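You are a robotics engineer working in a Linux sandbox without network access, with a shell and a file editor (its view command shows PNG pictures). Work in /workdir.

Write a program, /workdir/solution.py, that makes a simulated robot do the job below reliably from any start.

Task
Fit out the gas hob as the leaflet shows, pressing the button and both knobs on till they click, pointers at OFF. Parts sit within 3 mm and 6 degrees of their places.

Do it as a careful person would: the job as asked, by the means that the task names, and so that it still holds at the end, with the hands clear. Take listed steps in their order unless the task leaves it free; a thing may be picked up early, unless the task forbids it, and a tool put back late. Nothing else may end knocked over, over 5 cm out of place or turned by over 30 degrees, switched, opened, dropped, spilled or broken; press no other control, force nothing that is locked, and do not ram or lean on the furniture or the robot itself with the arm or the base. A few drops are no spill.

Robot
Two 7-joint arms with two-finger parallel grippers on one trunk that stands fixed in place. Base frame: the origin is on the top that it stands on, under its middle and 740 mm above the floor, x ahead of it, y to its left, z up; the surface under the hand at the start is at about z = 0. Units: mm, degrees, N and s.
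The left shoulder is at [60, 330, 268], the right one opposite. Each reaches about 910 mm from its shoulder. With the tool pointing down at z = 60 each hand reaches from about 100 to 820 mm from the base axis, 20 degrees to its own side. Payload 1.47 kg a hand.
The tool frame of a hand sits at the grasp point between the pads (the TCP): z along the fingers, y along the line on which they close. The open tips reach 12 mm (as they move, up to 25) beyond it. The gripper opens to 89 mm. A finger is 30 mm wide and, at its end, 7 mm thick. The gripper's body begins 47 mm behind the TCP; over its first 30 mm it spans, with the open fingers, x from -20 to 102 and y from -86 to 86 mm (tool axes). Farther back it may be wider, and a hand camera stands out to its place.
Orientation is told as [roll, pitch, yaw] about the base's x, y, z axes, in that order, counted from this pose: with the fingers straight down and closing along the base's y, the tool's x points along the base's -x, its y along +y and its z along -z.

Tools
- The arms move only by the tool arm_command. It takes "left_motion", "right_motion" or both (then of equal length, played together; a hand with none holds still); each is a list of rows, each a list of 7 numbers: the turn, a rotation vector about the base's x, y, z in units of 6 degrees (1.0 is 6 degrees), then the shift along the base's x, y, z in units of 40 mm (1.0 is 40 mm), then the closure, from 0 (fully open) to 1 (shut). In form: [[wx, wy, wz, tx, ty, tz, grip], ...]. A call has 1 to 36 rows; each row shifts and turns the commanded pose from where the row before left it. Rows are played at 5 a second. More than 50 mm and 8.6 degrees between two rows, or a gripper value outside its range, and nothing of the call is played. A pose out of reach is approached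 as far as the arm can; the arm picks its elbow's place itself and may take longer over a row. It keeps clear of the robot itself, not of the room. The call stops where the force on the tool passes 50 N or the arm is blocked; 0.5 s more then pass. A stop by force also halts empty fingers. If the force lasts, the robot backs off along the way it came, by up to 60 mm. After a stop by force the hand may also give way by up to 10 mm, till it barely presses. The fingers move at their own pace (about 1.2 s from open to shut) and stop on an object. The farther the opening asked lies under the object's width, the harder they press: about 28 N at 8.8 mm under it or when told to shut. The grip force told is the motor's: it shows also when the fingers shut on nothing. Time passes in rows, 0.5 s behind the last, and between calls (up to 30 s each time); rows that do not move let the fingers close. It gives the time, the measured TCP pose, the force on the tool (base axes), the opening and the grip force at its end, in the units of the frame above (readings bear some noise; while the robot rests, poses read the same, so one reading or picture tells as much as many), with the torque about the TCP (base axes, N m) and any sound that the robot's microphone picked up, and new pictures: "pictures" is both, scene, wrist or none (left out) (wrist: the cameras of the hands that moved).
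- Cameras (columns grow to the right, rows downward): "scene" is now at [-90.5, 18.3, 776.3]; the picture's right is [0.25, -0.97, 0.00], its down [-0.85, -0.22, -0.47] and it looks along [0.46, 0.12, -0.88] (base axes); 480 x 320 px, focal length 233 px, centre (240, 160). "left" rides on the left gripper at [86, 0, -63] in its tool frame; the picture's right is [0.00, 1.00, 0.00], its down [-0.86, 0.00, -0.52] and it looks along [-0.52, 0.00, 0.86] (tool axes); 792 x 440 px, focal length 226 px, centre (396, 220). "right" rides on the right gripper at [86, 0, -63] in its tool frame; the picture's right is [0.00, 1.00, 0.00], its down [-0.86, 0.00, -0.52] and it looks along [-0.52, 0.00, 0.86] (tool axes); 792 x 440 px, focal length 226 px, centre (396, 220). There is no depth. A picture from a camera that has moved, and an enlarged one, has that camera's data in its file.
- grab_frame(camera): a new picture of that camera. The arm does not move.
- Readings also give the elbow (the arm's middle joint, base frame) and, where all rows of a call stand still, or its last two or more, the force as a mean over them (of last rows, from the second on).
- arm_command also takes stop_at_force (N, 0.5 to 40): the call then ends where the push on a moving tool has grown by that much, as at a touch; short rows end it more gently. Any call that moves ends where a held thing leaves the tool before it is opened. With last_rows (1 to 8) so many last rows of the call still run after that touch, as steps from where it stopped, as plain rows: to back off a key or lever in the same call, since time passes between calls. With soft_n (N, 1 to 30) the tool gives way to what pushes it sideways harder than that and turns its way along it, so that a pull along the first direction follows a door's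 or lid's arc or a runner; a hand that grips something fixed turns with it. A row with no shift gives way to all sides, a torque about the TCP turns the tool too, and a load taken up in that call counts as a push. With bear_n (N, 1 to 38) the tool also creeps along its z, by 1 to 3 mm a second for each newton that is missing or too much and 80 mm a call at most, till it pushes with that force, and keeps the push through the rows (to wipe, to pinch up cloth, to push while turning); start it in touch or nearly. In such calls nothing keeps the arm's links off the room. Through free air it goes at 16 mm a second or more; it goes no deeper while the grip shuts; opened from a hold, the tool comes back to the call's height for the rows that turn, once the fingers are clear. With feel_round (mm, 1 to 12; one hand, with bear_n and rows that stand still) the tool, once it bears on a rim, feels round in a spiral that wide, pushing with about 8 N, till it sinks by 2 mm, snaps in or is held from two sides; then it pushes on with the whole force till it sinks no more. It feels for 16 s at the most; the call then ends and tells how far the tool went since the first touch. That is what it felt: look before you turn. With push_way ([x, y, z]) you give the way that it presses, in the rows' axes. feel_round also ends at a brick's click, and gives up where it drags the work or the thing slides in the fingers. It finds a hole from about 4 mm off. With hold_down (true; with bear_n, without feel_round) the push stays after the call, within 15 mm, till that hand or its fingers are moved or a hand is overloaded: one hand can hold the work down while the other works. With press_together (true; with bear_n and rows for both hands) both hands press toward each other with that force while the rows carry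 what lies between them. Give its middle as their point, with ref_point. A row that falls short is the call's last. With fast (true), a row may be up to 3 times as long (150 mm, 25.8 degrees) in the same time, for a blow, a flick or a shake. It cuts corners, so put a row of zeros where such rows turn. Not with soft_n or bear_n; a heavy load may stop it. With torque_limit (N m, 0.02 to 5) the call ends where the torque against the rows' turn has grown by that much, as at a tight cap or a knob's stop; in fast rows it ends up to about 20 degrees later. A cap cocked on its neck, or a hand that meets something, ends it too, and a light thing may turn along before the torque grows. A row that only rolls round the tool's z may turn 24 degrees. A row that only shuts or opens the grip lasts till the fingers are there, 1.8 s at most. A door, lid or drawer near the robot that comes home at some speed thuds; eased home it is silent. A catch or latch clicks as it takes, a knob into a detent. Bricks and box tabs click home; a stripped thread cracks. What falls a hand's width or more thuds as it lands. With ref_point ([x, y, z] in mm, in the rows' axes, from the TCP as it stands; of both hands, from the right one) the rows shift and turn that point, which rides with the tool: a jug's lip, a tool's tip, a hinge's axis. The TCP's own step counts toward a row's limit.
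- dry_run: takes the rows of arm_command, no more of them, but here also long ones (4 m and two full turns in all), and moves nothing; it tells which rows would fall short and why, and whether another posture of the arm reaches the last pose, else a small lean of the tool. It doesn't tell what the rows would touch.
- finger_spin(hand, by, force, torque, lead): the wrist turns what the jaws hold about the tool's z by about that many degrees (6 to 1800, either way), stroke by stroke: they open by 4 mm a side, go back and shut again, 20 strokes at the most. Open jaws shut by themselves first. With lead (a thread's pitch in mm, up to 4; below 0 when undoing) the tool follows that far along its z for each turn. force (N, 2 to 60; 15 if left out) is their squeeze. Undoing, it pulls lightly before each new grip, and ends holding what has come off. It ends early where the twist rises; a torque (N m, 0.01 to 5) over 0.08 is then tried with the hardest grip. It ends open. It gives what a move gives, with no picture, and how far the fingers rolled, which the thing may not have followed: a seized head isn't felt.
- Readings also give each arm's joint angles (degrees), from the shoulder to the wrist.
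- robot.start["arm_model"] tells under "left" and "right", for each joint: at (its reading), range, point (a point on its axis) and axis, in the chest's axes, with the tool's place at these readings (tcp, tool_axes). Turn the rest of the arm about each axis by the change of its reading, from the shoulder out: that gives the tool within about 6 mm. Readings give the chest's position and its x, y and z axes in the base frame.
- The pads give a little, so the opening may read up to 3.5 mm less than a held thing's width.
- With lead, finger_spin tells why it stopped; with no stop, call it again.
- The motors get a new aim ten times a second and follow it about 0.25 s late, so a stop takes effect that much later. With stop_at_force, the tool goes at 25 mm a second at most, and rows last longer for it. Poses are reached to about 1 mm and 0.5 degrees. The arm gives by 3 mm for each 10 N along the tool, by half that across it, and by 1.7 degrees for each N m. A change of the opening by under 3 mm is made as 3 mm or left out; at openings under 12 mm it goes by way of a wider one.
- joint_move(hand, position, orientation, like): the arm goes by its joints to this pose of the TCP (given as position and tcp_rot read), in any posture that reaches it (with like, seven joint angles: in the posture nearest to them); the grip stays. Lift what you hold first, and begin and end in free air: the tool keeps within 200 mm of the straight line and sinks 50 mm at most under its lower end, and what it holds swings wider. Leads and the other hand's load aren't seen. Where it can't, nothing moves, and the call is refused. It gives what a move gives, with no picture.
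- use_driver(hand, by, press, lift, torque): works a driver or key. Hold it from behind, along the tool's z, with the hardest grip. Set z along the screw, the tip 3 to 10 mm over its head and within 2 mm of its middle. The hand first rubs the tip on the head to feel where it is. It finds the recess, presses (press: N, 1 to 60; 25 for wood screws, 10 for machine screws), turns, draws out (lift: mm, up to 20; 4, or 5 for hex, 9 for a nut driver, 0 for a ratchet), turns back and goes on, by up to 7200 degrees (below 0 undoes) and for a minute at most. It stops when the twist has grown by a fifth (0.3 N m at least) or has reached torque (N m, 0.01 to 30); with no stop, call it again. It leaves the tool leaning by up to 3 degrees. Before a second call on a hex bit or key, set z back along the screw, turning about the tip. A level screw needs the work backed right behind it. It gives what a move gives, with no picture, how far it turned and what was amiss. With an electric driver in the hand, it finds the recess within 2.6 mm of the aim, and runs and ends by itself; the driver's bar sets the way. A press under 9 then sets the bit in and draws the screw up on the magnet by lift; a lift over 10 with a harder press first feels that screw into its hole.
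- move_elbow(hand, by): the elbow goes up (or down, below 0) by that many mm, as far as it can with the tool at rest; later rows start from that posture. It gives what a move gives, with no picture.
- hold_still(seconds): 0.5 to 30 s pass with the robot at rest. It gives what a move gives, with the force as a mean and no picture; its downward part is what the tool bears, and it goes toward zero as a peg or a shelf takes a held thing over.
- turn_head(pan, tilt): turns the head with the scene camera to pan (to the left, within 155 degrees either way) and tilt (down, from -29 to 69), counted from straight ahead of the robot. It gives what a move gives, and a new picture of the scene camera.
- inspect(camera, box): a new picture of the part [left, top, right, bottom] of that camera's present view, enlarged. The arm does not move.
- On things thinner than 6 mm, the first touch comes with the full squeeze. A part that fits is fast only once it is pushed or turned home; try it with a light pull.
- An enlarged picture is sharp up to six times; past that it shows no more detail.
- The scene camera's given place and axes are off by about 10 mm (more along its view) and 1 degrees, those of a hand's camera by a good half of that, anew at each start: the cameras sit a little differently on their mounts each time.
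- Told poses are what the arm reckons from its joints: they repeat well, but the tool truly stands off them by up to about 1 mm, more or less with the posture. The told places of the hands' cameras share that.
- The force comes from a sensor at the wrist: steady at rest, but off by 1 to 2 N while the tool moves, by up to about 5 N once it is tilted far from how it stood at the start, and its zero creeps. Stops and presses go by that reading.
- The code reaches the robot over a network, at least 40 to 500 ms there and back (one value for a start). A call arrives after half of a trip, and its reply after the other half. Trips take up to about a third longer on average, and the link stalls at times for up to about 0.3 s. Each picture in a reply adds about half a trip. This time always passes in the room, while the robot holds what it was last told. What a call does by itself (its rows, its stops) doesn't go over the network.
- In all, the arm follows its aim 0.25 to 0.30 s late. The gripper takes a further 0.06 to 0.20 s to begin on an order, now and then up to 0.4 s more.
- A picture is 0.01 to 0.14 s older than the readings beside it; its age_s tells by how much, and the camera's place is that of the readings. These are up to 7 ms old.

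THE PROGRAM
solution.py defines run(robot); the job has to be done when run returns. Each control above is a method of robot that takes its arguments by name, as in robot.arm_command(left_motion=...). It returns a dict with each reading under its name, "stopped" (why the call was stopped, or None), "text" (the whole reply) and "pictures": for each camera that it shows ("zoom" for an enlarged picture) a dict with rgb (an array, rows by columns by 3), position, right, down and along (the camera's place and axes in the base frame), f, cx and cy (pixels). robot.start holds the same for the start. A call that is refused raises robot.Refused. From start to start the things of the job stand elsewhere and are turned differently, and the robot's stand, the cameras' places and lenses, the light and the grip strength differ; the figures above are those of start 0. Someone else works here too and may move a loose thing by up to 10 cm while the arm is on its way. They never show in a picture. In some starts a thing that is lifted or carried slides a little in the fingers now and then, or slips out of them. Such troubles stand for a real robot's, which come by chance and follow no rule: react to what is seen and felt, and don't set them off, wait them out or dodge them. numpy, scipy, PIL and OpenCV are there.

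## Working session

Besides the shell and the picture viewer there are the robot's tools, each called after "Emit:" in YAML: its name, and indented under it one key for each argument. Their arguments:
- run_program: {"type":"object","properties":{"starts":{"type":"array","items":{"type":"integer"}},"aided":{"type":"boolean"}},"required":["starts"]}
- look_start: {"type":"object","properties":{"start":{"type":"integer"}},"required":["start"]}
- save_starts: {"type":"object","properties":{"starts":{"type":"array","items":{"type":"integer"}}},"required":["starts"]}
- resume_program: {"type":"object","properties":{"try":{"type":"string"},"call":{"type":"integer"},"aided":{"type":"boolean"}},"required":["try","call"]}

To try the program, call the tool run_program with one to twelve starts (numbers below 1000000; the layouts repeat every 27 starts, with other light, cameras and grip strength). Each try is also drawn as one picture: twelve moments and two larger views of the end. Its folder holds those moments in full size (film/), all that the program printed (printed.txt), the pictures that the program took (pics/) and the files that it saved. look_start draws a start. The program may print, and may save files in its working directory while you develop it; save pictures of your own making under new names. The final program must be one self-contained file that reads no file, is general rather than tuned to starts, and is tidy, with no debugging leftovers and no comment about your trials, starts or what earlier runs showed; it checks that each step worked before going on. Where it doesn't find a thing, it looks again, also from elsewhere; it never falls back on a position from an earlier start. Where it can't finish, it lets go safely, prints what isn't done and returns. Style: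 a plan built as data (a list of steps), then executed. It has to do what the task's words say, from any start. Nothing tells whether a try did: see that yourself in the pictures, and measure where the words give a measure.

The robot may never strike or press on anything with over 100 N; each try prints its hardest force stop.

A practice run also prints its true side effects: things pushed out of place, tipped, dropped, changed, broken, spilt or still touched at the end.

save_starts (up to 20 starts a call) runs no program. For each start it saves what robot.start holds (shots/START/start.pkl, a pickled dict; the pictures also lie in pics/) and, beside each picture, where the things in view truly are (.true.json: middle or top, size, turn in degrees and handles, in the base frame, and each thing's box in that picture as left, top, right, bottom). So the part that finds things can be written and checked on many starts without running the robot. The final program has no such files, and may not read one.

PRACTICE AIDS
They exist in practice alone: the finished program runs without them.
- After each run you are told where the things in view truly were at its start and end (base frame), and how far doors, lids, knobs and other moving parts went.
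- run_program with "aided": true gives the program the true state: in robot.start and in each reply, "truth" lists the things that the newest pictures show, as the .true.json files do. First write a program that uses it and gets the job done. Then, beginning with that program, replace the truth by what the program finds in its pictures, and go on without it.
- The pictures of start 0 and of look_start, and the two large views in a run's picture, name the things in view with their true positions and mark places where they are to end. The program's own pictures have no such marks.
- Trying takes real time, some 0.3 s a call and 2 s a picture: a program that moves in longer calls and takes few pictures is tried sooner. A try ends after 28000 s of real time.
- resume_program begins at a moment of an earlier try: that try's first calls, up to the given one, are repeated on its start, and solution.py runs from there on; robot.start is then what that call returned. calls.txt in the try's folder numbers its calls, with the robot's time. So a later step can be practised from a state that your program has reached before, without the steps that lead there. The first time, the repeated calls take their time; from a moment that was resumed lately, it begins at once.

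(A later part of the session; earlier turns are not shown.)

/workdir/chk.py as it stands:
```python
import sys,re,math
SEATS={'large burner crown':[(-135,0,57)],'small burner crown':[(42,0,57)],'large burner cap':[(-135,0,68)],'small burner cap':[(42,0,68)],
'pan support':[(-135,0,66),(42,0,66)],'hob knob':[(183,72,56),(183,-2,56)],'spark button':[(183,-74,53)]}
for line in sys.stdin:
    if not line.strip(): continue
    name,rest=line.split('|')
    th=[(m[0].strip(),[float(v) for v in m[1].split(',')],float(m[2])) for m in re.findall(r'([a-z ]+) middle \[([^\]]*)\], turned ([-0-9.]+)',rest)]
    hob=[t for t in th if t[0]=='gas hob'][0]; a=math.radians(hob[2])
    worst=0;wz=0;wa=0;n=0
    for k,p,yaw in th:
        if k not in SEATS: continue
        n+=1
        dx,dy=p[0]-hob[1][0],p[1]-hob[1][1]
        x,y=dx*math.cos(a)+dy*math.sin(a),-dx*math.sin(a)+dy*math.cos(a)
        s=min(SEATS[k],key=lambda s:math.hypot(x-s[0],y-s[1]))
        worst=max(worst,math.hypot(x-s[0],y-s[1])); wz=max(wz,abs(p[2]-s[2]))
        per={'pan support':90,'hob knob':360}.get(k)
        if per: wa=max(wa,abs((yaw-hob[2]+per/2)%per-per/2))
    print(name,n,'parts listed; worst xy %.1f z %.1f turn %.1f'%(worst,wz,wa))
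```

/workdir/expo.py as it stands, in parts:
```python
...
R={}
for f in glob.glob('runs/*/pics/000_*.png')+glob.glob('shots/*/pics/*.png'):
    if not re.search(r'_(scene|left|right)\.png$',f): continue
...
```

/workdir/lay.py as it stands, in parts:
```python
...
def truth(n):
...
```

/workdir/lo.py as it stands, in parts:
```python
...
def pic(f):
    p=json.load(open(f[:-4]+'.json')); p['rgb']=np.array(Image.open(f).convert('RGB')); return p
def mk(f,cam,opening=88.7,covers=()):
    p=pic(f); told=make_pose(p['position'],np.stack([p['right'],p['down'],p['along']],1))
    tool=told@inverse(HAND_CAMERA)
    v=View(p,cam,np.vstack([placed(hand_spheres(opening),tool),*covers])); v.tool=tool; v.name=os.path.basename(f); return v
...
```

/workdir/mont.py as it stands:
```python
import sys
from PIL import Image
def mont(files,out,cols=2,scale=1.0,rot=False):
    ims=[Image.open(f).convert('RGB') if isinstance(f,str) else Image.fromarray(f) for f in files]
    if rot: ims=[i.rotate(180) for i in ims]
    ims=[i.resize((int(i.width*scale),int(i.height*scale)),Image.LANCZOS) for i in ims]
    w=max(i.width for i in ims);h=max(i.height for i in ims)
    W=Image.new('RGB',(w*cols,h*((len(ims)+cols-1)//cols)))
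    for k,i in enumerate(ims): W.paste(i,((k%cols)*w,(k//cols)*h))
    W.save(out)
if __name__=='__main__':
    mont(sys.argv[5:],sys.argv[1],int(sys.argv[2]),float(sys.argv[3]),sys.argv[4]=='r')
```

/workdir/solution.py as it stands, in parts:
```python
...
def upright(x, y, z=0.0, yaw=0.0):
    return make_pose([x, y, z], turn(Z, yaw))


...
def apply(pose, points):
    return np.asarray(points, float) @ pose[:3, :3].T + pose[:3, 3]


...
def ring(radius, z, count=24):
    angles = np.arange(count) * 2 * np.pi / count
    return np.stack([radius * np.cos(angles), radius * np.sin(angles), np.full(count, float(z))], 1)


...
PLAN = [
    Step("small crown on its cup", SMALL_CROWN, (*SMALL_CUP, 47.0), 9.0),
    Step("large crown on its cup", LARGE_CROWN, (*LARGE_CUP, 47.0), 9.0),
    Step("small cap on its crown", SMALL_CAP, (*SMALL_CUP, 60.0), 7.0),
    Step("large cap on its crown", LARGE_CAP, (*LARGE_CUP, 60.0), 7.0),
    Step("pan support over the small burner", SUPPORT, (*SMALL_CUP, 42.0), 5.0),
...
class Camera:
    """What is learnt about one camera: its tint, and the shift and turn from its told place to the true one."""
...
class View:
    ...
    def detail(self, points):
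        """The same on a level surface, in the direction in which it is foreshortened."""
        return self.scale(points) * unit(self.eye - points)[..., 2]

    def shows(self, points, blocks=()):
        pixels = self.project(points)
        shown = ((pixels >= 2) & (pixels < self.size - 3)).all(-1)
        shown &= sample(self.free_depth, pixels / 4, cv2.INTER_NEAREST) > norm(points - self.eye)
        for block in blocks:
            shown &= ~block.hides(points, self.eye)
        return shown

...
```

Emit:
run_program:
  starts: [127,133,135,136,137,138,139,140,141,142,143,144]

```text
start 127: the program ran to its end; ended at 547 s after 378 calls; force stops 0; side effects: none; picture: runs/062_start127/film.png
truly, at the start (base frame, mm): gas hob middle [379.0, 338.0, 33.0], turned 132.0 degrees; large burner crown middle [537.0, 701.0, 10.0], turned -102.0 degrees; large burner cap middle [640.0, 449.0, 8.0], turned 126.0 degrees; pan support middle [835.0, 439.0, 24.0], turned -134.0 degrees; small burner crown middle [167.0, 53.0, 10.0], turned 23.0 degrees; small burner cap middle [134.0, 240.0, 8.0], turned 59.0 degrees; pan support middle [289.0, -74.0, 24.0], turned 93.0 degrees; hob knob middle [526.0, 483.0, 12.0], turned 72.0 degrees; hob knob middle [176.0, 170.0, 12.0], turned 14.0 degrees; spark button middle [35.0, 175.0, 9.0], turned 140.0 degrees; gas hob leaflet middle [678.0, 103.0, 133.0], turned -146.0 degrees
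truly, at the end (base frame, mm): gas hob middle [379.0, 338.0, 33.0], turned 132.0 degrees; large burner crown middle [471.0, 238.0, 57.0], turned -122.0 degrees; large burner cap middle [471.0, 238.0, 68.0], turned 124.0 degrees; pan support middle [471.0, 238.0, 66.0], turned -48.0 degrees; small burner cap middle [352.0, 369.0, 68.0], turned -152.0 degrees; pan support middle [352.0, 370.0, 66.0], turned 133.0 degrees; hob knob middle [257.0, 474.0, 56.0], turned 132.0 degrees; spark button middle [311.0, 523.0, 53.0], turned -82.0 degrees; gas hob leaflet middle [678.0, 103.0, 133.0], turned -146.0 degrees
large crown on its cup: the large burner crown is no longer where it was
large crown on its cup: the large burner crown is no longer where it was
The hob is fitted out.

start 133: the program ran to its end; ended at 694 s after 453 calls; force stops 0; side effects: none; picture: runs/062_start133/film.png
truly, at the start (base frame, mm): gas hob middle [366.0, 315.0, 33.0], turned 40.0 degrees; large burner crown middle [625.0, 508.0, 10.0], turned -1.0 degrees; large burner cap middle [672.0, 715.0, 8.0], turned 128.0 degrees; pan support middle [808.0, 388.0, 24.0], turned -135.0 degrees; small burner crown middle [61.0, 104.0, 10.0], turned -152.0 degrees; small burner cap middle [380.0, 86.0, 8.0], turned -125.0 degrees; pan support middle [354.0, -127.0, 24.0], turned 12.0 degrees; hob knob middle [622.0, 293.0, 12.0], turned 167.0 degrees; hob knob middle [321.0, 53.0, 12.0], turned -56.0 degrees; spark button middle [191.0, -70.0, 9.0], turned -39.0 degrees; gas hob leaflet middle [680.0, 19.0, 133.0], turned -137.0 degrees
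truly, at the end (base frame, mm): gas hob middle [366.0, 315.0, 33.0], turned 40.0 degrees; large burner cap middle [263.0, 227.0, 68.0], turned 44.0 degrees; pan support middle [264.0, 228.0, 66.0], turned -50.0 degrees; small burner crown middle [399.0, 342.0, 57.0], turned -79.0 degrees; small burner cap middle [398.0, 342.0, 68.0], turned -143.0 degrees; pan support middle [398.0, 343.0, 66.0], turned 131.0 degrees; hob knob middle [507.0, 432.0, 56.0], turned 40.0 degrees; hob knob middle [459.0, 489.0, 56.0], turned 40.0 degrees; spark button middle [554.0, 377.0, 53.0], turned 47.0 degrees; gas hob leaflet middle [680.0, 19.0, 133.0], turned -137.0 degrees
small cap on its crown: the small burner cap slipped out of the fingers
large cap on its crown: the large burner cap slipped out of the fingers
pan support over the small burner: the pan support slipped out of the fingers
The hob is fitted out.

start 135: the program ran to its end; ended at 537 s after 317 calls; force stops 0; side effects: none; picture: runs/062_start135/film.png
truly, at the start (base frame, mm): gas hob middle [306.0, 206.0, 33.0], turned -89.0 degrees; large burner crown middle [173.0, 491.0, 10.0], turned -77.0 degrees; large burner cap middle [315.0, 646.0, 8.0], turned 74.0 degrees; pan support middle [492.0, 572.0, 24.0], turned 42.0 degrees; small burner crown middle [127.0, -104.0, 10.0], turned 141.0 degrees; small burner cap middle [113.0, -200.0, 8.0], turned -56.0 degrees; pan support middle [399.0, -222.0, 24.0], turned 4.0 degrees; hob knob middle [149.0, 568.0, 12.0], turned -68.0 degrees; hob knob middle [393.0, -72.0, 12.0], turned 6.0 degrees; spark button middle [234.0, -216.0, 9.0], turned 167.0 degrees; gas hob leaflet middle [661.0, 216.0, 133.0], turned -90.0 degrees
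truly, at the end (base frame, mm): gas hob middle [306.0, 206.0, 33.0], turned -89.0 degrees; large burner crown middle [304.0, 342.0, 57.0], turned -104.0 degrees; large burner cap middle [304.0, 341.0, 68.0], turned 31.0 degrees; pan support middle [306.0, 165.0, 66.0], turned -90.0 degrees; small burner crown middle [307.0, 164.0, 57.0], turned -164.0 degrees; small burner cap middle [307.0, 164.0, 68.0], turned -25.0 degrees; pan support middle [304.0, 340.0, 66.0], turned -89.0 degrees; hob knob middle [306.0, 23.0, 56.0], turned -89.0 degrees; hob knob middle [380.0, 24.0, 56.0], turned -89.0 degrees; spark button middle [234.0, 22.0, 53.0], turned -178.0 degrees; gas hob leaflet middle [661.0, 216.0, 133.0], turned -90.0 degrees
The hob is fitted out.

start 136: the program ran to its end; ended at 653 s after 414 calls; force stops 0; side effects: none; picture: runs/062_start136/film.png
truly, at the start (base frame, mm): gas hob middle [342.0, 125.0, 33.0], turned -77.0 degrees; large burner cap middle [211.0, 608.0, 8.0], turned -59.0 degrees; pan support middle [506.0, 504.0, 24.0], turned -162.0 degrees; small burner crown middle [145.0, -29.0, 10.0], turned -19.0 degrees; small burner cap middle [300.0, -378.0, 8.0], turned -126.0 degrees; pan support middle [583.0, -255.0, 24.0], turned 38.0 degrees; hob knob middle [217.0, 438.0, 12.0], turned 3.0 degrees; hob knob middle [363.0, -173.0, 12.0], turned -106.0 degrees; spark button middle [195.0, -191.0, 9.0], turned -24.0 degrees; gas hob leaflet middle [652.0, 141.0, 133.0], turned -91.0 degrees
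truly, at the end (base frame, mm): gas hob middle [342.0, 125.0, 33.0], turned -77.0 degrees; large burner cap middle [312.0, 256.0, 68.0], turned -140.0 degrees; pan support middle [352.0, 85.0, 66.0], turned 103.0 degrees; small burner crown middle [353.0, 85.0, 57.0], turned 43.0 degrees; small burner cap middle [352.0, 85.0, 68.0], turned -83.0 degrees; pan support middle [312.0, 257.0, 66.0], turned 103.0 degrees; hob knob middle [382.0, -53.0, 56.0], turned -76.0 degrees; hob knob middle [454.0, -36.0, 56.0], turned -77.0 degrees; spark button middle [312.0, -70.0, 53.0], turned -11.0 degrees; gas hob leaflet middle [652.0, 141.0, 133.0], turned -91.0 degrees
large crown on its cup: the large burner crown slipped out of the fingers
The hob is fitted out.

start 137: the program ran to its end; ended at 893 s after 476 calls; force stops 0; side effects: none; picture: runs/062_start137/film.png
truly, at the start (base frame, mm): gas hob middle [304.0, 141.0, 33.0], turned -83.0 degrees; large burner cap middle [247.0, 434.0, 8.0], turned 63.0 degrees; pan support middle [439.0, 532.0, 24.0], turned -51.0 degrees; small burner crown middle [98.0, 111.0, 10.0], turned 38.0 degrees; small burner cap middle [92.0, -172.0, 8.0], turned 50.0 degrees; pan support middle [592.0, -166.0, 24.0], turned 102.0 degrees; hob knob middle [123.0, 232.0, 12.0], turned 135.0 degrees; hob knob middle [284.0, -175.0, 12.0], turned 105.0 degrees; spark button middle [436.0, -180.0, 9.0], turned 111.0 degrees; gas hob leaflet middle [614.0, 209.0, 133.0], turned -84.0 degrees
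truly, at the end (base frame, mm): gas hob middle [304.0, 141.0, 33.0], turned -83.0 degrees; large burner crown middle [287.0, 275.0, 57.0], turned -157.0 degrees; large burner cap middle [288.0, 274.0, 68.0], turned 98.0 degrees; pan support middle [309.0, 100.0, 66.0], turned -173.0 degrees; small burner crown middle [309.0, 100.0, 57.0], turned -7.0 degrees; small burner cap middle [309.0, 100.0, 68.0], turned 88.0 degrees; pan support middle [287.0, 274.0, 66.0], turned -173.0 degrees; hob knob middle [325.0, -41.0, 56.0], turned -83.0 degrees; hob knob middle [398.0, -31.0, 56.0], turned -82.0 degrees; spark button middle [253.0, -50.0, 53.0], turned 150.0 degrees; gas hob leaflet middle [614.0, 209.0, 133.0], turned -84.0 degrees
large cap on its crown: the large burner cap slipped out of the fingers
large cap on its crown: the large burner cap slipped out of the fingers
large cap on its crown: the large burner cap slipped out of the fingers
The hob is fitted out.

start 138: the program ran to its end; ended at 761 s after 406 calls; force stops 0; side effects: none; picture: runs/062_start138/film.png
truly, at the start (base frame, mm): gas hob middle [324.0, 105.0, 33.0], turned -86.0 degrees; large burner cap middle [56.0, 133.0, 8.0], turned 143.0 degrees; pan support middle [487.0, 480.0, 24.0], turned -148.0 degrees; small burner crown middle [93.0, -127.0, 10.0], turned -85.0 degrees; small burner cap middle [218.0, -255.0, 8.0], turned -90.0 degrees; pan support middle [482.0, -246.0, 24.0], turned 110.0 degrees; hob knob middle [156.0, 258.0, 12.0], turned -71.0 degrees; hob knob middle [332.0, -268.0, 12.0], turned -31.0 degrees; spark button middle [239.0, -200.0, 9.0], turned -22.0 degrees; gas hob leaflet middle [659.0, 106.0, 133.0], turned -91.0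 degrees
truly, at the end (base frame, mm): gas hob middle [324.0, 105.0, 33.0], turned -86.0 degrees; large burner cap middle [315.0, 240.0, 68.0], turned 103.0 degrees; pan support middle [315.0, 240.0, 66.0], turned -176.0 degrees; small burner cap middle [328.0, 62.0, 68.0], turned -42.0 degrees; pan support middle [327.0, 63.0, 66.0], turned -175.0 degrees; hob knob middle [336.0, -78.0, 56.0], turned -86.0 degrees; hob knob middle [410.0, -73.0, 56.0], turned -85.0 degrees; spark button middle [264.0, -83.0, 53.0], turned -17.0 degrees; gas hob leaflet middle [659.0, 106.0, 133.0], turned -91.0 degrees
rear knob, pointer at OFF: the knob is turned on its seat
The hob is fitted out.

start 139: the program ran to its end; ended at 436 s after 332 calls; force stops 0; side effects: none; picture: runs/062_start139/film.png
truly, at the start (base frame, mm): gas hob middle [385.0, 406.0, 33.0], turned -129.0 degrees; large burner crown middle [430.0, 737.0, 10.0], turned 108.0 degrees; large burner cap middle [548.0, 644.0, 8.0], turned 140.0 degrees; pan support middle [825.0, 486.0, 24.0], turned -115.0 degrees; small burner crown middle [105.0, 203.0, 10.0], turned 154.0 degrees; small burner cap middle [356.0, 70.0, 8.0], turned -89.0 degrees; pan support middle [290.0, -97.0, 24.0], turned 106.0 degrees; hob knob middle [326.0, 625.0, 12.0], turned -37.0 degrees; hob knob middle [167.0, 81.0, 12.0], turned 154.0 degrees; spark button middle [49.0, 94.0, 9.0], turned 2.0 degrees; gas hob leaflet middle [662.0, 196.0, 133.0], turned -130.0 degrees
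truly, at the end (base frame, mm): gas hob middle [385.0, 406.0, 33.0], turned -129.0 degrees; large burner crown middle [470.0, 511.0, 57.0], turned 36.0 degrees; large burner cap middle [469.0, 512.0, 68.0], turned 87.0 degrees; pan support middle [470.0, 512.0, 66.0], turned 141.0 degrees; small burner cap middle [359.0, 373.0, 68.0], turned -68.0 degrees; pan support middle [359.0, 373.0, 66.0], turned -128.0 degrees; hob knob middle [269.0, 264.0, 56.0], turned -128.0 degrees; hob knob middle [327.0, 218.0, 56.0], turned -128.0 degrees; spark button middle [213.0, 309.0, 53.0], turned -172.0 degrees; gas hob leaflet middle [662.0, 196.0, 133.0], turned -130.0 degrees
The hob is fitted out.

start 140: the program ran to its end; ended at 523 s after 367 calls; force stops 0; side effects: none; picture: runs/062_start140/film.png
truly, at the start (base frame, mm): gas hob middle [284.0, 265.0, 33.0], turned -93.0 degrees; large burner crown middle [216.0, 675.0, 10.0], turned -29.0 degrees; large burner cap middle [34.0, 571.0, 8.0], turned 158.0 degrees; pan support middle [405.0, 615.0, 24.0], turned -115.0 degrees; small burner crown middle [68.0, 183.0, 10.0], turned -56.0 degrees; small burner cap middle [172.0, -5.0, 8.0], turned -88.0 degrees; pan support middle [411.0, -122.0, 24.0], turned -113.0 degrees; hob knob middle [91.0, 459.0, 12.0], turned 168.0 degrees; hob knob middle [66.0, 93.0, 12.0], turned -108.0 degrees; spark button middle [230.0, -111.0, 9.0], turned -31.0 degrees; gas hob leaflet middle [563.0, 224.0, 133.0], turned -79.0 degrees
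truly, at the end (base frame, mm): gas hob middle [284.0, 265.0, 33.0], turned -93.0 degrees; large burner crown middle [289.0, 400.0, 57.0], turned -78.0 degrees; large burner cap middle [289.0, 401.0, 68.0], turned 96.0 degrees; pan support middle [290.0, 400.0, 66.0], turned -92.0 degrees; small burner cap middle [282.0, 224.0, 68.0], turned -46.0 degrees; pan support middle [282.0, 222.0, 66.0], turned -3.0 degrees; hob knob middle [274.0, 82.0, 56.0], turned -93.0 degrees; hob knob middle [348.0, 79.0, 56.0], turned -92.0 degrees; spark button middle [202.0, 86.0, 53.0], turned -17.0 degrees; gas hob leaflet middle [563.0, 224.0, 133.0], turned -79.0 degrees
large cap on its crown: the large burner cap slipped out of the fingers
rear knob, pointer at OFF: the knob needs another grip
The hob is fitted out.

start 141: the program ran to its end; ended at 579 s after 408 calls; force stops 0; side effects: none; picture: runs/062_start141/film.png
truly, at the start (base frame, mm): gas hob middle [523.0, 310.0, 33.0], turned -141.0 degrees; large burner crown middle [335.0, 415.0, 10.0], turned -88.0 degrees; large burner cap middle [722.0, 611.0, 8.0], turned 86.0 degrees; pan support middle [934.0, 402.0, 24.0], turned 137.0 degrees; small burner crown middle [124.0, 127.0, 10.0], turned 108.0 degrees; small burner cap middle [249.0, 324.0, 8.0], turned -118.0 degrees; pan support middle [250.0, -69.0, 24.0], turned -60.0 degrees; hob knob middle [733.0, 274.0, 12.0], turned 137.0 degrees; hob knob middle [266.0, 191.0, 12.0], turned 77.0 degrees; spark button middle [149.0, 356.0, 9.0], turned -70.0 degrees; gas hob leaflet middle [747.0, 76.0, 133.0], turned -139.0 degrees
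truly, at the end (base frame, mm): gas hob middle [523.0, 310.0, 33.0], turned -141.0 degrees; large burner crown middle [627.0, 396.0, 57.0], turned -126.0 degrees; large burner cap middle [627.0, 396.0, 68.0], turned 176.0 degrees; pan support middle [626.0, 395.0, 66.0], turned 39.0 degrees; small burner cap middle [490.0, 283.0, 68.0], turned 86.0 degrees; pan support middle [490.0, 284.0, 66.0], turned 39.0 degrees; hob knob middle [427.0, 138.0, 56.0], turned -140.0 degrees; hob knob middle [380.0, 195.0, 56.0], turned -141.0 degrees; spark button middle [335.0, 251.0, 53.0], turned -153.0 degrees; gas hob leaflet middle [747.0, 76.0, 133.0], turned -139.0 degrees
pan support over the small burner: the pan support slipped out of the fingers
spark button: the spark button slipped out of the fingers
The hob is fitted out.

start 142: the program ran to its end; ended at 584 s after 326 calls; force stops 0; side effects: none; picture: runs/062_start142/film.png
truly, at the start (base frame, mm): gas hob middle [469.0, -329.0, 33.0], turned 53.0 degrees; large burner crown middle [304.0, -223.0, 10.0], turned -137.0 degrees; large burner cap middle [121.0, -51.0, 8.0], turned 107.0 degrees; pan support middle [343.0, 177.0, 24.0], turned 164.0 degrees; small burner crown middle [655.0, -658.0, 10.0], turned 2.0 degrees; small burner cap middle [725.0, -501.0, 8.0], turned -78.0 degrees; pan support middle [832.0, -328.0, 24.0], turned -31.0 degrees; hob knob middle [236.0, -80.0, 12.0], turned 66.0 degrees; hob knob middle [594.0, -476.0, 12.0], turned -122.0 degrees; spark button middle [635.0, -439.0, 9.0], turned -13.0 degrees; gas hob leaflet middle [676.0, -2.0, 133.0], turned -40.0 degrees
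truly, at the end (base frame, mm): gas hob middle [469.0, -329.0, 33.0], turned 53.0 degrees; large burner crown middle [389.0, -436.0, 57.0], turned 172.0 degrees; large burner cap middle [388.0, -436.0, 68.0], turned 68.0 degrees; pan support middle [496.0, -296.0, 66.0], turned -37.0 degrees; small burner crown middle [495.0, -295.0, 57.0], turned 7.0 degrees; small burner cap middle [496.0, -295.0, 68.0], turned -85.0 degrees; pan support middle [387.0, -436.0, 66.0], turned -127.0 degrees; hob knob middle [524.0, -140.0, 56.0], turned 52.0 degrees; hob knob middle [582.0, -185.0, 56.0], turned 52.0 degrees; spark button middle [639.0, -229.0, 53.0], turned 9.0 degrees; gas hob leaflet middle [676.0, -2.0, 133.0], turned -40.0 degrees
The hob is fitted out.

start 143: the program ran to its end; ended at 482 s after 328 calls; force stops 0; side effects: none; picture: runs/062_start143/film.png
truly, at the start (base frame, mm): gas hob middle [305.0, 317.0, 33.0], turned -90.0 degrees; large burner crown middle [266.0, 650.0, 10.0], turned -176.0 degrees; large burner cap middle [90.0, 689.0, 8.0], turned -90.0 degrees; pan support middle [439.0, 676.0, 24.0], turned -107.0 degrees; small burner crown middle [37.0, 101.0, 10.0], turned -34.0 degrees; small burner cap middle [266.0, -40.0, 8.0], turned -20.0 degrees; pan support middle [476.0, -52.0, 24.0], turned 89.0 degrees; hob knob middle [272.0, 719.0, 12.0], turned 3.0 degrees; hob knob middle [134.0, 116.0, 12.0], turned 142.0 degrees; spark button middle [105.0, 45.0, 9.0], turned -82.0 degrees; gas hob leaflet middle [576.0, 321.0, 133.0], turned -93.0 degrees
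truly, at the end (base frame, mm): gas hob middle [305.0, 317.0, 33.0], turned -90.0 degrees; large burner crown middle [305.0, 452.0, 57.0], turned 150.0 degrees; large burner cap middle [306.0, 451.0, 68.0], turned -146.0 degrees; pan support middle [306.0, 274.0, 66.0], turned -90.0 degrees; small burner crown middle [306.0, 274.0, 57.0], turned -74.0 degrees; small burner cap middle [306.0, 274.0, 68.0], turned 21.0 degrees; pan support middle [304.0, 452.0, 66.0], turned 90.0 degrees; hob knob middle [379.0, 134.0, 56.0], turned -89.0 degrees; hob knob middle [305.0, 134.0, 56.0], turned -90.0 degrees; spark button middle [233.0, 133.0, 53.0], turned -83.0 degrees; gas hob leaflet middle [576.0, 321.0, 133.0], turned -93.0 degrees
The hob is fitted out.

start 144: the program ran to its end; ended at 509 s after 340 calls; force stops 0; side effects: none; picture: runs/062_start144/film.png
truly, at the start (base frame, mm): gas hob middle [473.0, 312.0, 33.0], turned -134.0 degrees; large burner crown middle [312.0, 445.0, 10.0], turned 131.0 degrees; large burner cap middle [619.0, 647.0, 8.0], turned -36.0 degrees; pan support middle [789.0, 540.0, 24.0], turned 59.0 degrees; small burner crown middle [185.0, 306.0, 10.0], turned 62.0 degrees; small burner cap middle [95.0, 61.0, 8.0], turned -146.0 degrees; pan support middle [374.0, -90.0, 24.0], turned -168.0 degrees; hob knob middle [712.0, 332.0, 12.0], turned -3.0 degrees; hob knob middle [229.0, 90.0, 12.0], turned -180.0 degrees; spark button middle [312.0, 94.0, 9.0], turned 165.0 degrees; gas hob leaflet middle [728.0, 121.0, 133.0], turned -133.0 degrees
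truly, at the end (base frame, mm): gas hob middle [473.0, 312.0, 33.0], turned -134.0 degrees; large burner crown middle [567.0, 409.0, 57.0], turned 91.0 degrees; large burner cap middle [567.0, 408.0, 68.0], turned -81.0 degrees; pan support middle [566.0, 409.0, 66.0], turned -44.0 degrees; small burner crown middle [444.0, 282.0, 57.0], turned 152.0 degrees; small burner cap middle [444.0, 282.0, 68.0], turned -54.0 degrees; pan support middle [444.0, 281.0, 66.0], turned -134.0 degrees; hob knob middle [344.0, 181.0, 56.0], turned -133.0 degrees; hob knob middle [398.0, 130.0, 56.0], turned -134.0 degrees; spark button middle [293.0, 231.0, 53.0], turned -135.0 degrees; gas hob leaflet middle [728.0, 121.0, 133.0], turned -133.0 degrees
pan support over the large burner: the fingers did not get hold of the pan support
The hob is fitted out.
```

```bash
cd /workdir && python3 chk.py <<'E'
127|gas hob middle [379.0, 338.0, 33.0], turned 132.0 degrees; large burner crown middle [471.0, 238.0, 57.0], turned -122.0 degrees; large burner cap middle [471.0, 238.0, 68.0], turned 124.0 degrees; pan support middle [471.0, 238.0, 66.0], turned -48.0 degrees; small burner cap middle [352.0, 369.0, 68.0], turned -152.0 degrees; pan support middle [352.0, 370.0, 66.0], turned 133.0 degrees; hob knob middle [257.0, 474.0, 56.0], turned 132.0 degrees; spark button middle [311.0, 523.0, 53.0], turned -82.0 degrees
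133|gas hob middle [366.0, 315.0, 33.0], turned 40.0 degrees; large burner cap middle [263.0, 227.0, 68.0], turned 44.0 degrees; pan support middle [264.0, 228.0, 66.0], turned -50.0 degrees; small burner crown middle [399.0, 342.0, 57.0], turned -79.0 degrees; small burner cap middle [398.0, 342.0, 68.0], turned -143.0 degrees; pan support middle [398.0, 343.0, 66.0], turned 131.0 degrees; hob knob middle [507.0, 432.0, 56.0], turned 40.0 degrees; hob knob middle [459.0, 489.0, 56.0], turned 40.0 degrees; spark button middle [554.0, 377.0, 53.0], turned 47.0 degrees
135|gas hob middle [306.0, 206.0, 33.0], turned -89.0 degrees; large burner crown middle [304.0, 342.0, 57.0], turned -104.0 degrees; large burner cap middle [304.0, 341.0, 68.0], turned 31.0 degrees; pan support middle [306.0, 165.0, 66.0], turned -90.0 degrees; small burner crown middle [307.0, 164.0, 57.0], turned -164.0 degrees; small burner cap middle [307.0, 164.0, 68.0], turned -25.0 degrees; pan support middle [304.0, 340.0, 66.0], turned -89.0 degrees; hob knob middle [306.0, 23.0, 56.0], turned -89.0 degrees; hob knob middle [380.0, 24.0, 56.0], turned -89.0 degrees; spark button middle [234.0, 22.0, 53.0], turned -178.0 degrees
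136|gas hob middle [342.0, 125.0, 33.0], turned -77.0 degrees; large burner cap middle [312.0, 256.0, 68.0], turned -140.0 degrees; pan support middle [352.0, 85.0, 66.0], turned 103.0 degrees; small burner crown middle [353.0, 85.0, 57.0], turned 43.0 degrees; small burner cap middle [352.0, 85.0, 68.0], turned -83.0 degrees; pan support middle [312.0, 257.0, 66.0], turned 103.0 degrees; hob knob middle [382.0, -53.0, 56.0], turned -76.0 degrees; hob knob middle [454.0, -36.0, 56.0], turned -77.0 degrees; spark button middle [312.0, -70.0, 53.0], turned -11.0 degrees
137|gas hob middle [304.0, 141.0, 33.0], turned -83.0 degrees; large burner crown middle [287.0, 275.0, 57.0], turned -157.0 degrees; large burner cap middle [288.0, 274.0, 68.0], turned 98.0 degrees; pan support middle [309.0, 100.0, 66.0], turned -173.0 degrees; small burner crown middle [309.0, 100.0, 57.0], turned -7.0 degrees; small burner cap middle [309.0, 100.0, 68.0], turned 88.0 degrees; pan support middle [287.0, 274.0, 66.0], turned -173.0 degrees; hob knob middle [325.0, -41.0, 56.0], turned -83.0 degrees; hob knob middle [398.0, -31.0, 56.0], turned -82.0 degrees; spark button middle [253.0, -50.0, 53.0], turned 150.0 degrees
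138|gas hob middle [324.0, 105.0, 33.0], turned -86.0 degrees; large burner cap middle [315.0, 240.0, 68.0], turned 103.0 degrees; pan support middle [315.0, 240.0, 66.0], turned -176.0 degrees; small burner cap middle [328.0, 62.0, 68.0], turned -42.0 degrees; pan support middle [327.0, 63.0, 66.0], turned -175.0 degrees; hob knob middle [336.0, -78.0, 56.0], turned -86.0 degrees; hob knob middle [410.0, -73.0, 56.0], turned -85.0 degrees; spark button middle [264.0, -83.0, 53.0], turned -17.0 degrees
139|gas hob middle [385.0, 406.0, 33.0], turned -129.0 degrees; large burner crown middle [470.0, 511.0, 57.0], turned 36.0 degrees; large burner cap middle [469.0, 512.0, 68.0], turned 87.0 degrees; pan support middle [470.0, 512.0, 66.0], turned 141.0 degrees; small burner cap middle [359.0, 373.0, 68.0], turned -68.0 degrees; pan support middle [359.0, 373.0, 66.0], turned -128.0 degrees; hob knob middle [269.0, 264.0, 56.0], turned -128.0 degrees; hob knob middle [327.0, 218.0, 56.0], turned -128.0 degrees; spark button middle [213.0, 309.0, 53.0], turned -172.0 degrees
140|gas hob middle [284.0, 265.0, 33.0], turned -93.0 degrees; large burner crown middle [289.0, 400.0, 57.0], turned -78.0 degrees; large burner cap middle [289.0, 401.0, 68.0], turned 96.0 degrees; pan support middle [290.0, 400.0, 66.0], turned -92.0 degrees; small burner cap middle [282.0, 224.0, 68.0], turned -46.0 degrees; pan support middle [282.0, 222.0, 66.0], turned -3.0 degrees; hob knob middle [274.0, 82.0, 56.0], turned -93.0 degrees; hob knob middle [348.0, 79.0, 56.0], turned -92.0 degrees; spark button middle [202.0, 86.0, 53.0], turned -17.0 degrees
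141|gas hob middle [523.0, 310.0, 33.0], turned -141.0 degrees; large burner crown middle [627.0, 396.0, 57.0], turned -126.0 degrees; large burner cap middle [627.0, 396.0, 68.0], turned 176.0 degrees; pan support middle [626.0, 395.0, 66.0], turned 39.0 degrees; small burner cap middle [490.0, 283.0, 68.0], turned 86.0 degrees; pan support middle [490.0, 284.0, 66.0], turned 39.0 degrees; hob knob middle [427.0, 138.0, 56.0], turned -140.0 degrees; hob knob middle [380.0, 195.0, 56.0], turned -141.0 degrees; spark button middle [335.0, 251.0, 53.0], turned -153.0 degrees
142|gas hob middle [469.0, -329.0, 33.0], turned 53.0 degrees; large burner crown middle [389.0, -436.0, 57.0], turned 172.0 degrees; large burner cap middle [388.0, -436.0, 68.0], turned 68.0 degrees; pan support middle [496.0, -296.0, 66.0], turned -37.0 degrees; small burner crown middle [495.0, -295.0, 57.0], turned 7.0 degrees; small burner cap middle [496.0, -295.0, 68.0], turned -85.0 degrees; pan support middle [387.0, -436.0, 66.0], turned -127.0 degrees; hob knob middle [524.0, -140.0, 56.0], turned 52.0 degrees; hob knob middle [582.0, -185.0, 56.0], turned 52.0 degrees; spark button middle [639.0, -229.0, 53.0], turned 9.0 degrees
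143|gas hob middle [305.0, 317.0, 33.0], turned -90.0 degrees; large burner crown middle [305.0, 452.0, 57.0], turned 150.0 degrees; large burner cap middle [306.0, 451.0, 68.0], turned -146.0 degrees; pan support middle [306.0, 274.0, 66.0], turned -90.0 degrees; small burner crown middle [306.0, 274.0, 57.0], turned -74.0 degrees; small burner cap middle [306.0, 274.0, 68.0], turned 21.0 degrees; pan support middle [304.0, 452.0, 66.0], turned 90.0 degrees; hob knob middle [379.0, 134.0, 56.0], turned -89.0 degrees; hob knob middle [305.0, 134.0, 56.0], turned -90.0 degrees; spark button middle [233.0, 133.0, 53.0], turned -83.0 degrees
144|gas hob middle [473.0, 312.0, 33.0], turned -134.0 degrees; large burner crown middle [567.0, 409.0, 57.0], turned 91.0 degrees; large burner cap middle [567.0, 408.0, 68.0], turned -81.0 degrees; pan support middle [566.0, 409.0, 66.0], turned -44.0 degrees; small burner crown middle [444.0, 282.0, 57.0], turned 152.0 degrees; small burner cap middle [444.0, 282.0, 68.0], turned -54.0 degrees; pan support middle [444.0, 281.0, 66.0], turned -134.0 degrees; hob knob middle [344.0, 181.0, 56.0], turned -133.0 degrees; hob knob middle [398.0, 130.0, 56.0], turned -134.0 degrees; spark button middle [293.0, 231.0, 53.0], turned -135.0 degrees
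E
cat > lo8.py <<'E'
from lo import *
from lay import truth
from mont import mont
out=[]
for d in sorted(glob.glob('runs/062_*')):
    n=int(d.split('start')[1]); allp=sorted(glob.glob(d+'/pics/*.png'),key=lambda f:int(os.path.basename(f).split('_')[0]))[-4:]
    t=[t for t in truth(n%27) if t['name']=='gas hob'][0]; H=upright(*t['centre'][:2],0,t['yaw'])
    cam=Camera(pic(allp[-1])); P=np.vstack([apply(H,np.array(s.seat)+ring(25,15,8)) for s in PLAN[4:]])
    f=max(allp,key=lambda f:(lambda v:v.shows(P).sum()+v.detail(P).min())(mk(f,cam,0)))
    im=pic(f)['rgb'].copy(); cv2.putText(im,str(n),(10,430),0,1.3,(255,255,0),3); out.append(im)
mont(out,'v/end062.png',3,.8)
E
python3 lo8.py; cat runs/062_*/printed.txt | grep -c slipped; grep -l slipped runs/062_*/printed.txt | wc -l; cmp solution.py runs/062_start144/solution.py && echo same; grep -nE "open\(|pickle|truth|imwrite" solution.py
```

```text
127 7 parts listed; worst xy 1.7 z 0.0 turn 1.0
133 8 parts listed; worst xy 1.5 z 0.0 turn 1.0
135 9 parts listed; worst xy 1.2 z 0.0 turn 1.0
136 8 parts listed; worst xy 1.8 z 0.0 turn 1.0
137 9 parts listed; worst xy 1.1 z 0.0 turn 1.0
138 7 parts listed; worst xy 1.5 z 0.0 turn 1.0
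139 8 parts listed; worst xy 1.5 z 0.0 turn 1.0
140 8 parts listed; worst xy 2.4 z 0.0 turn 1.0
141 8 parts listed; worst xy 1.9 z 0.0 turn 1.0
142 9 parts listed; worst xy 2.4 z 0.0 turn 1.0
143 9 parts listed; worst xy 2.2 z 0.0 turn 1.0
144 9 parts listed; worst xy 1.1 z 0.0 turn 1.0
10
5
same
902:    def into_the_open(self, part):
934:            return self.lay_ready(part, ON_ITS_SIDE) or self.into_the_open(part)
936:            return self.relay(ways, part) or self.into_the_open(part)
954:        return first(self.without(part).into_the_open(part) for part in parts)
```

View /workdir/v/end062.png

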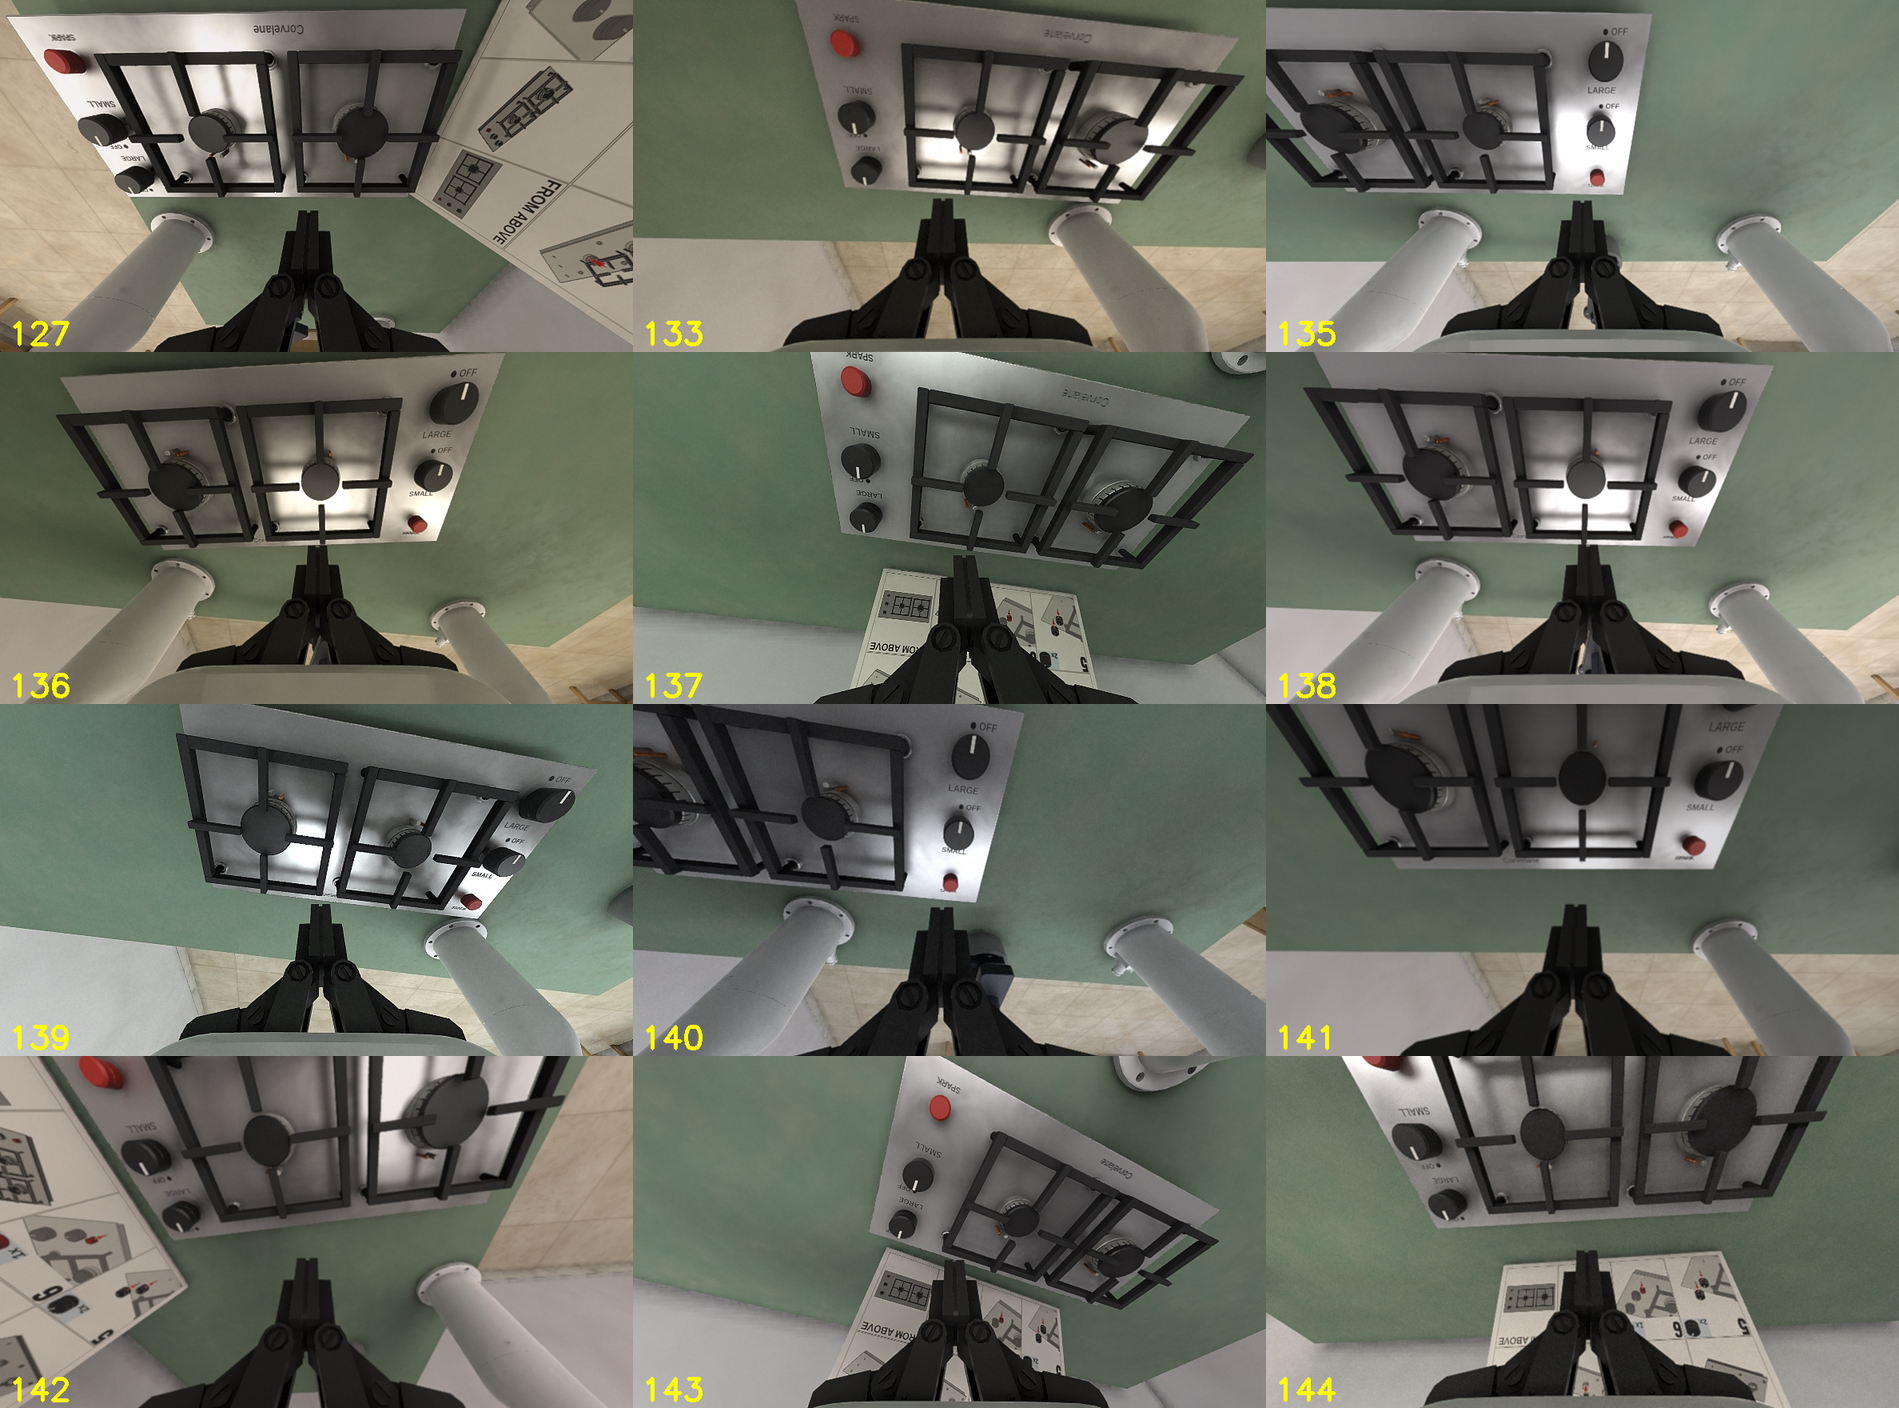

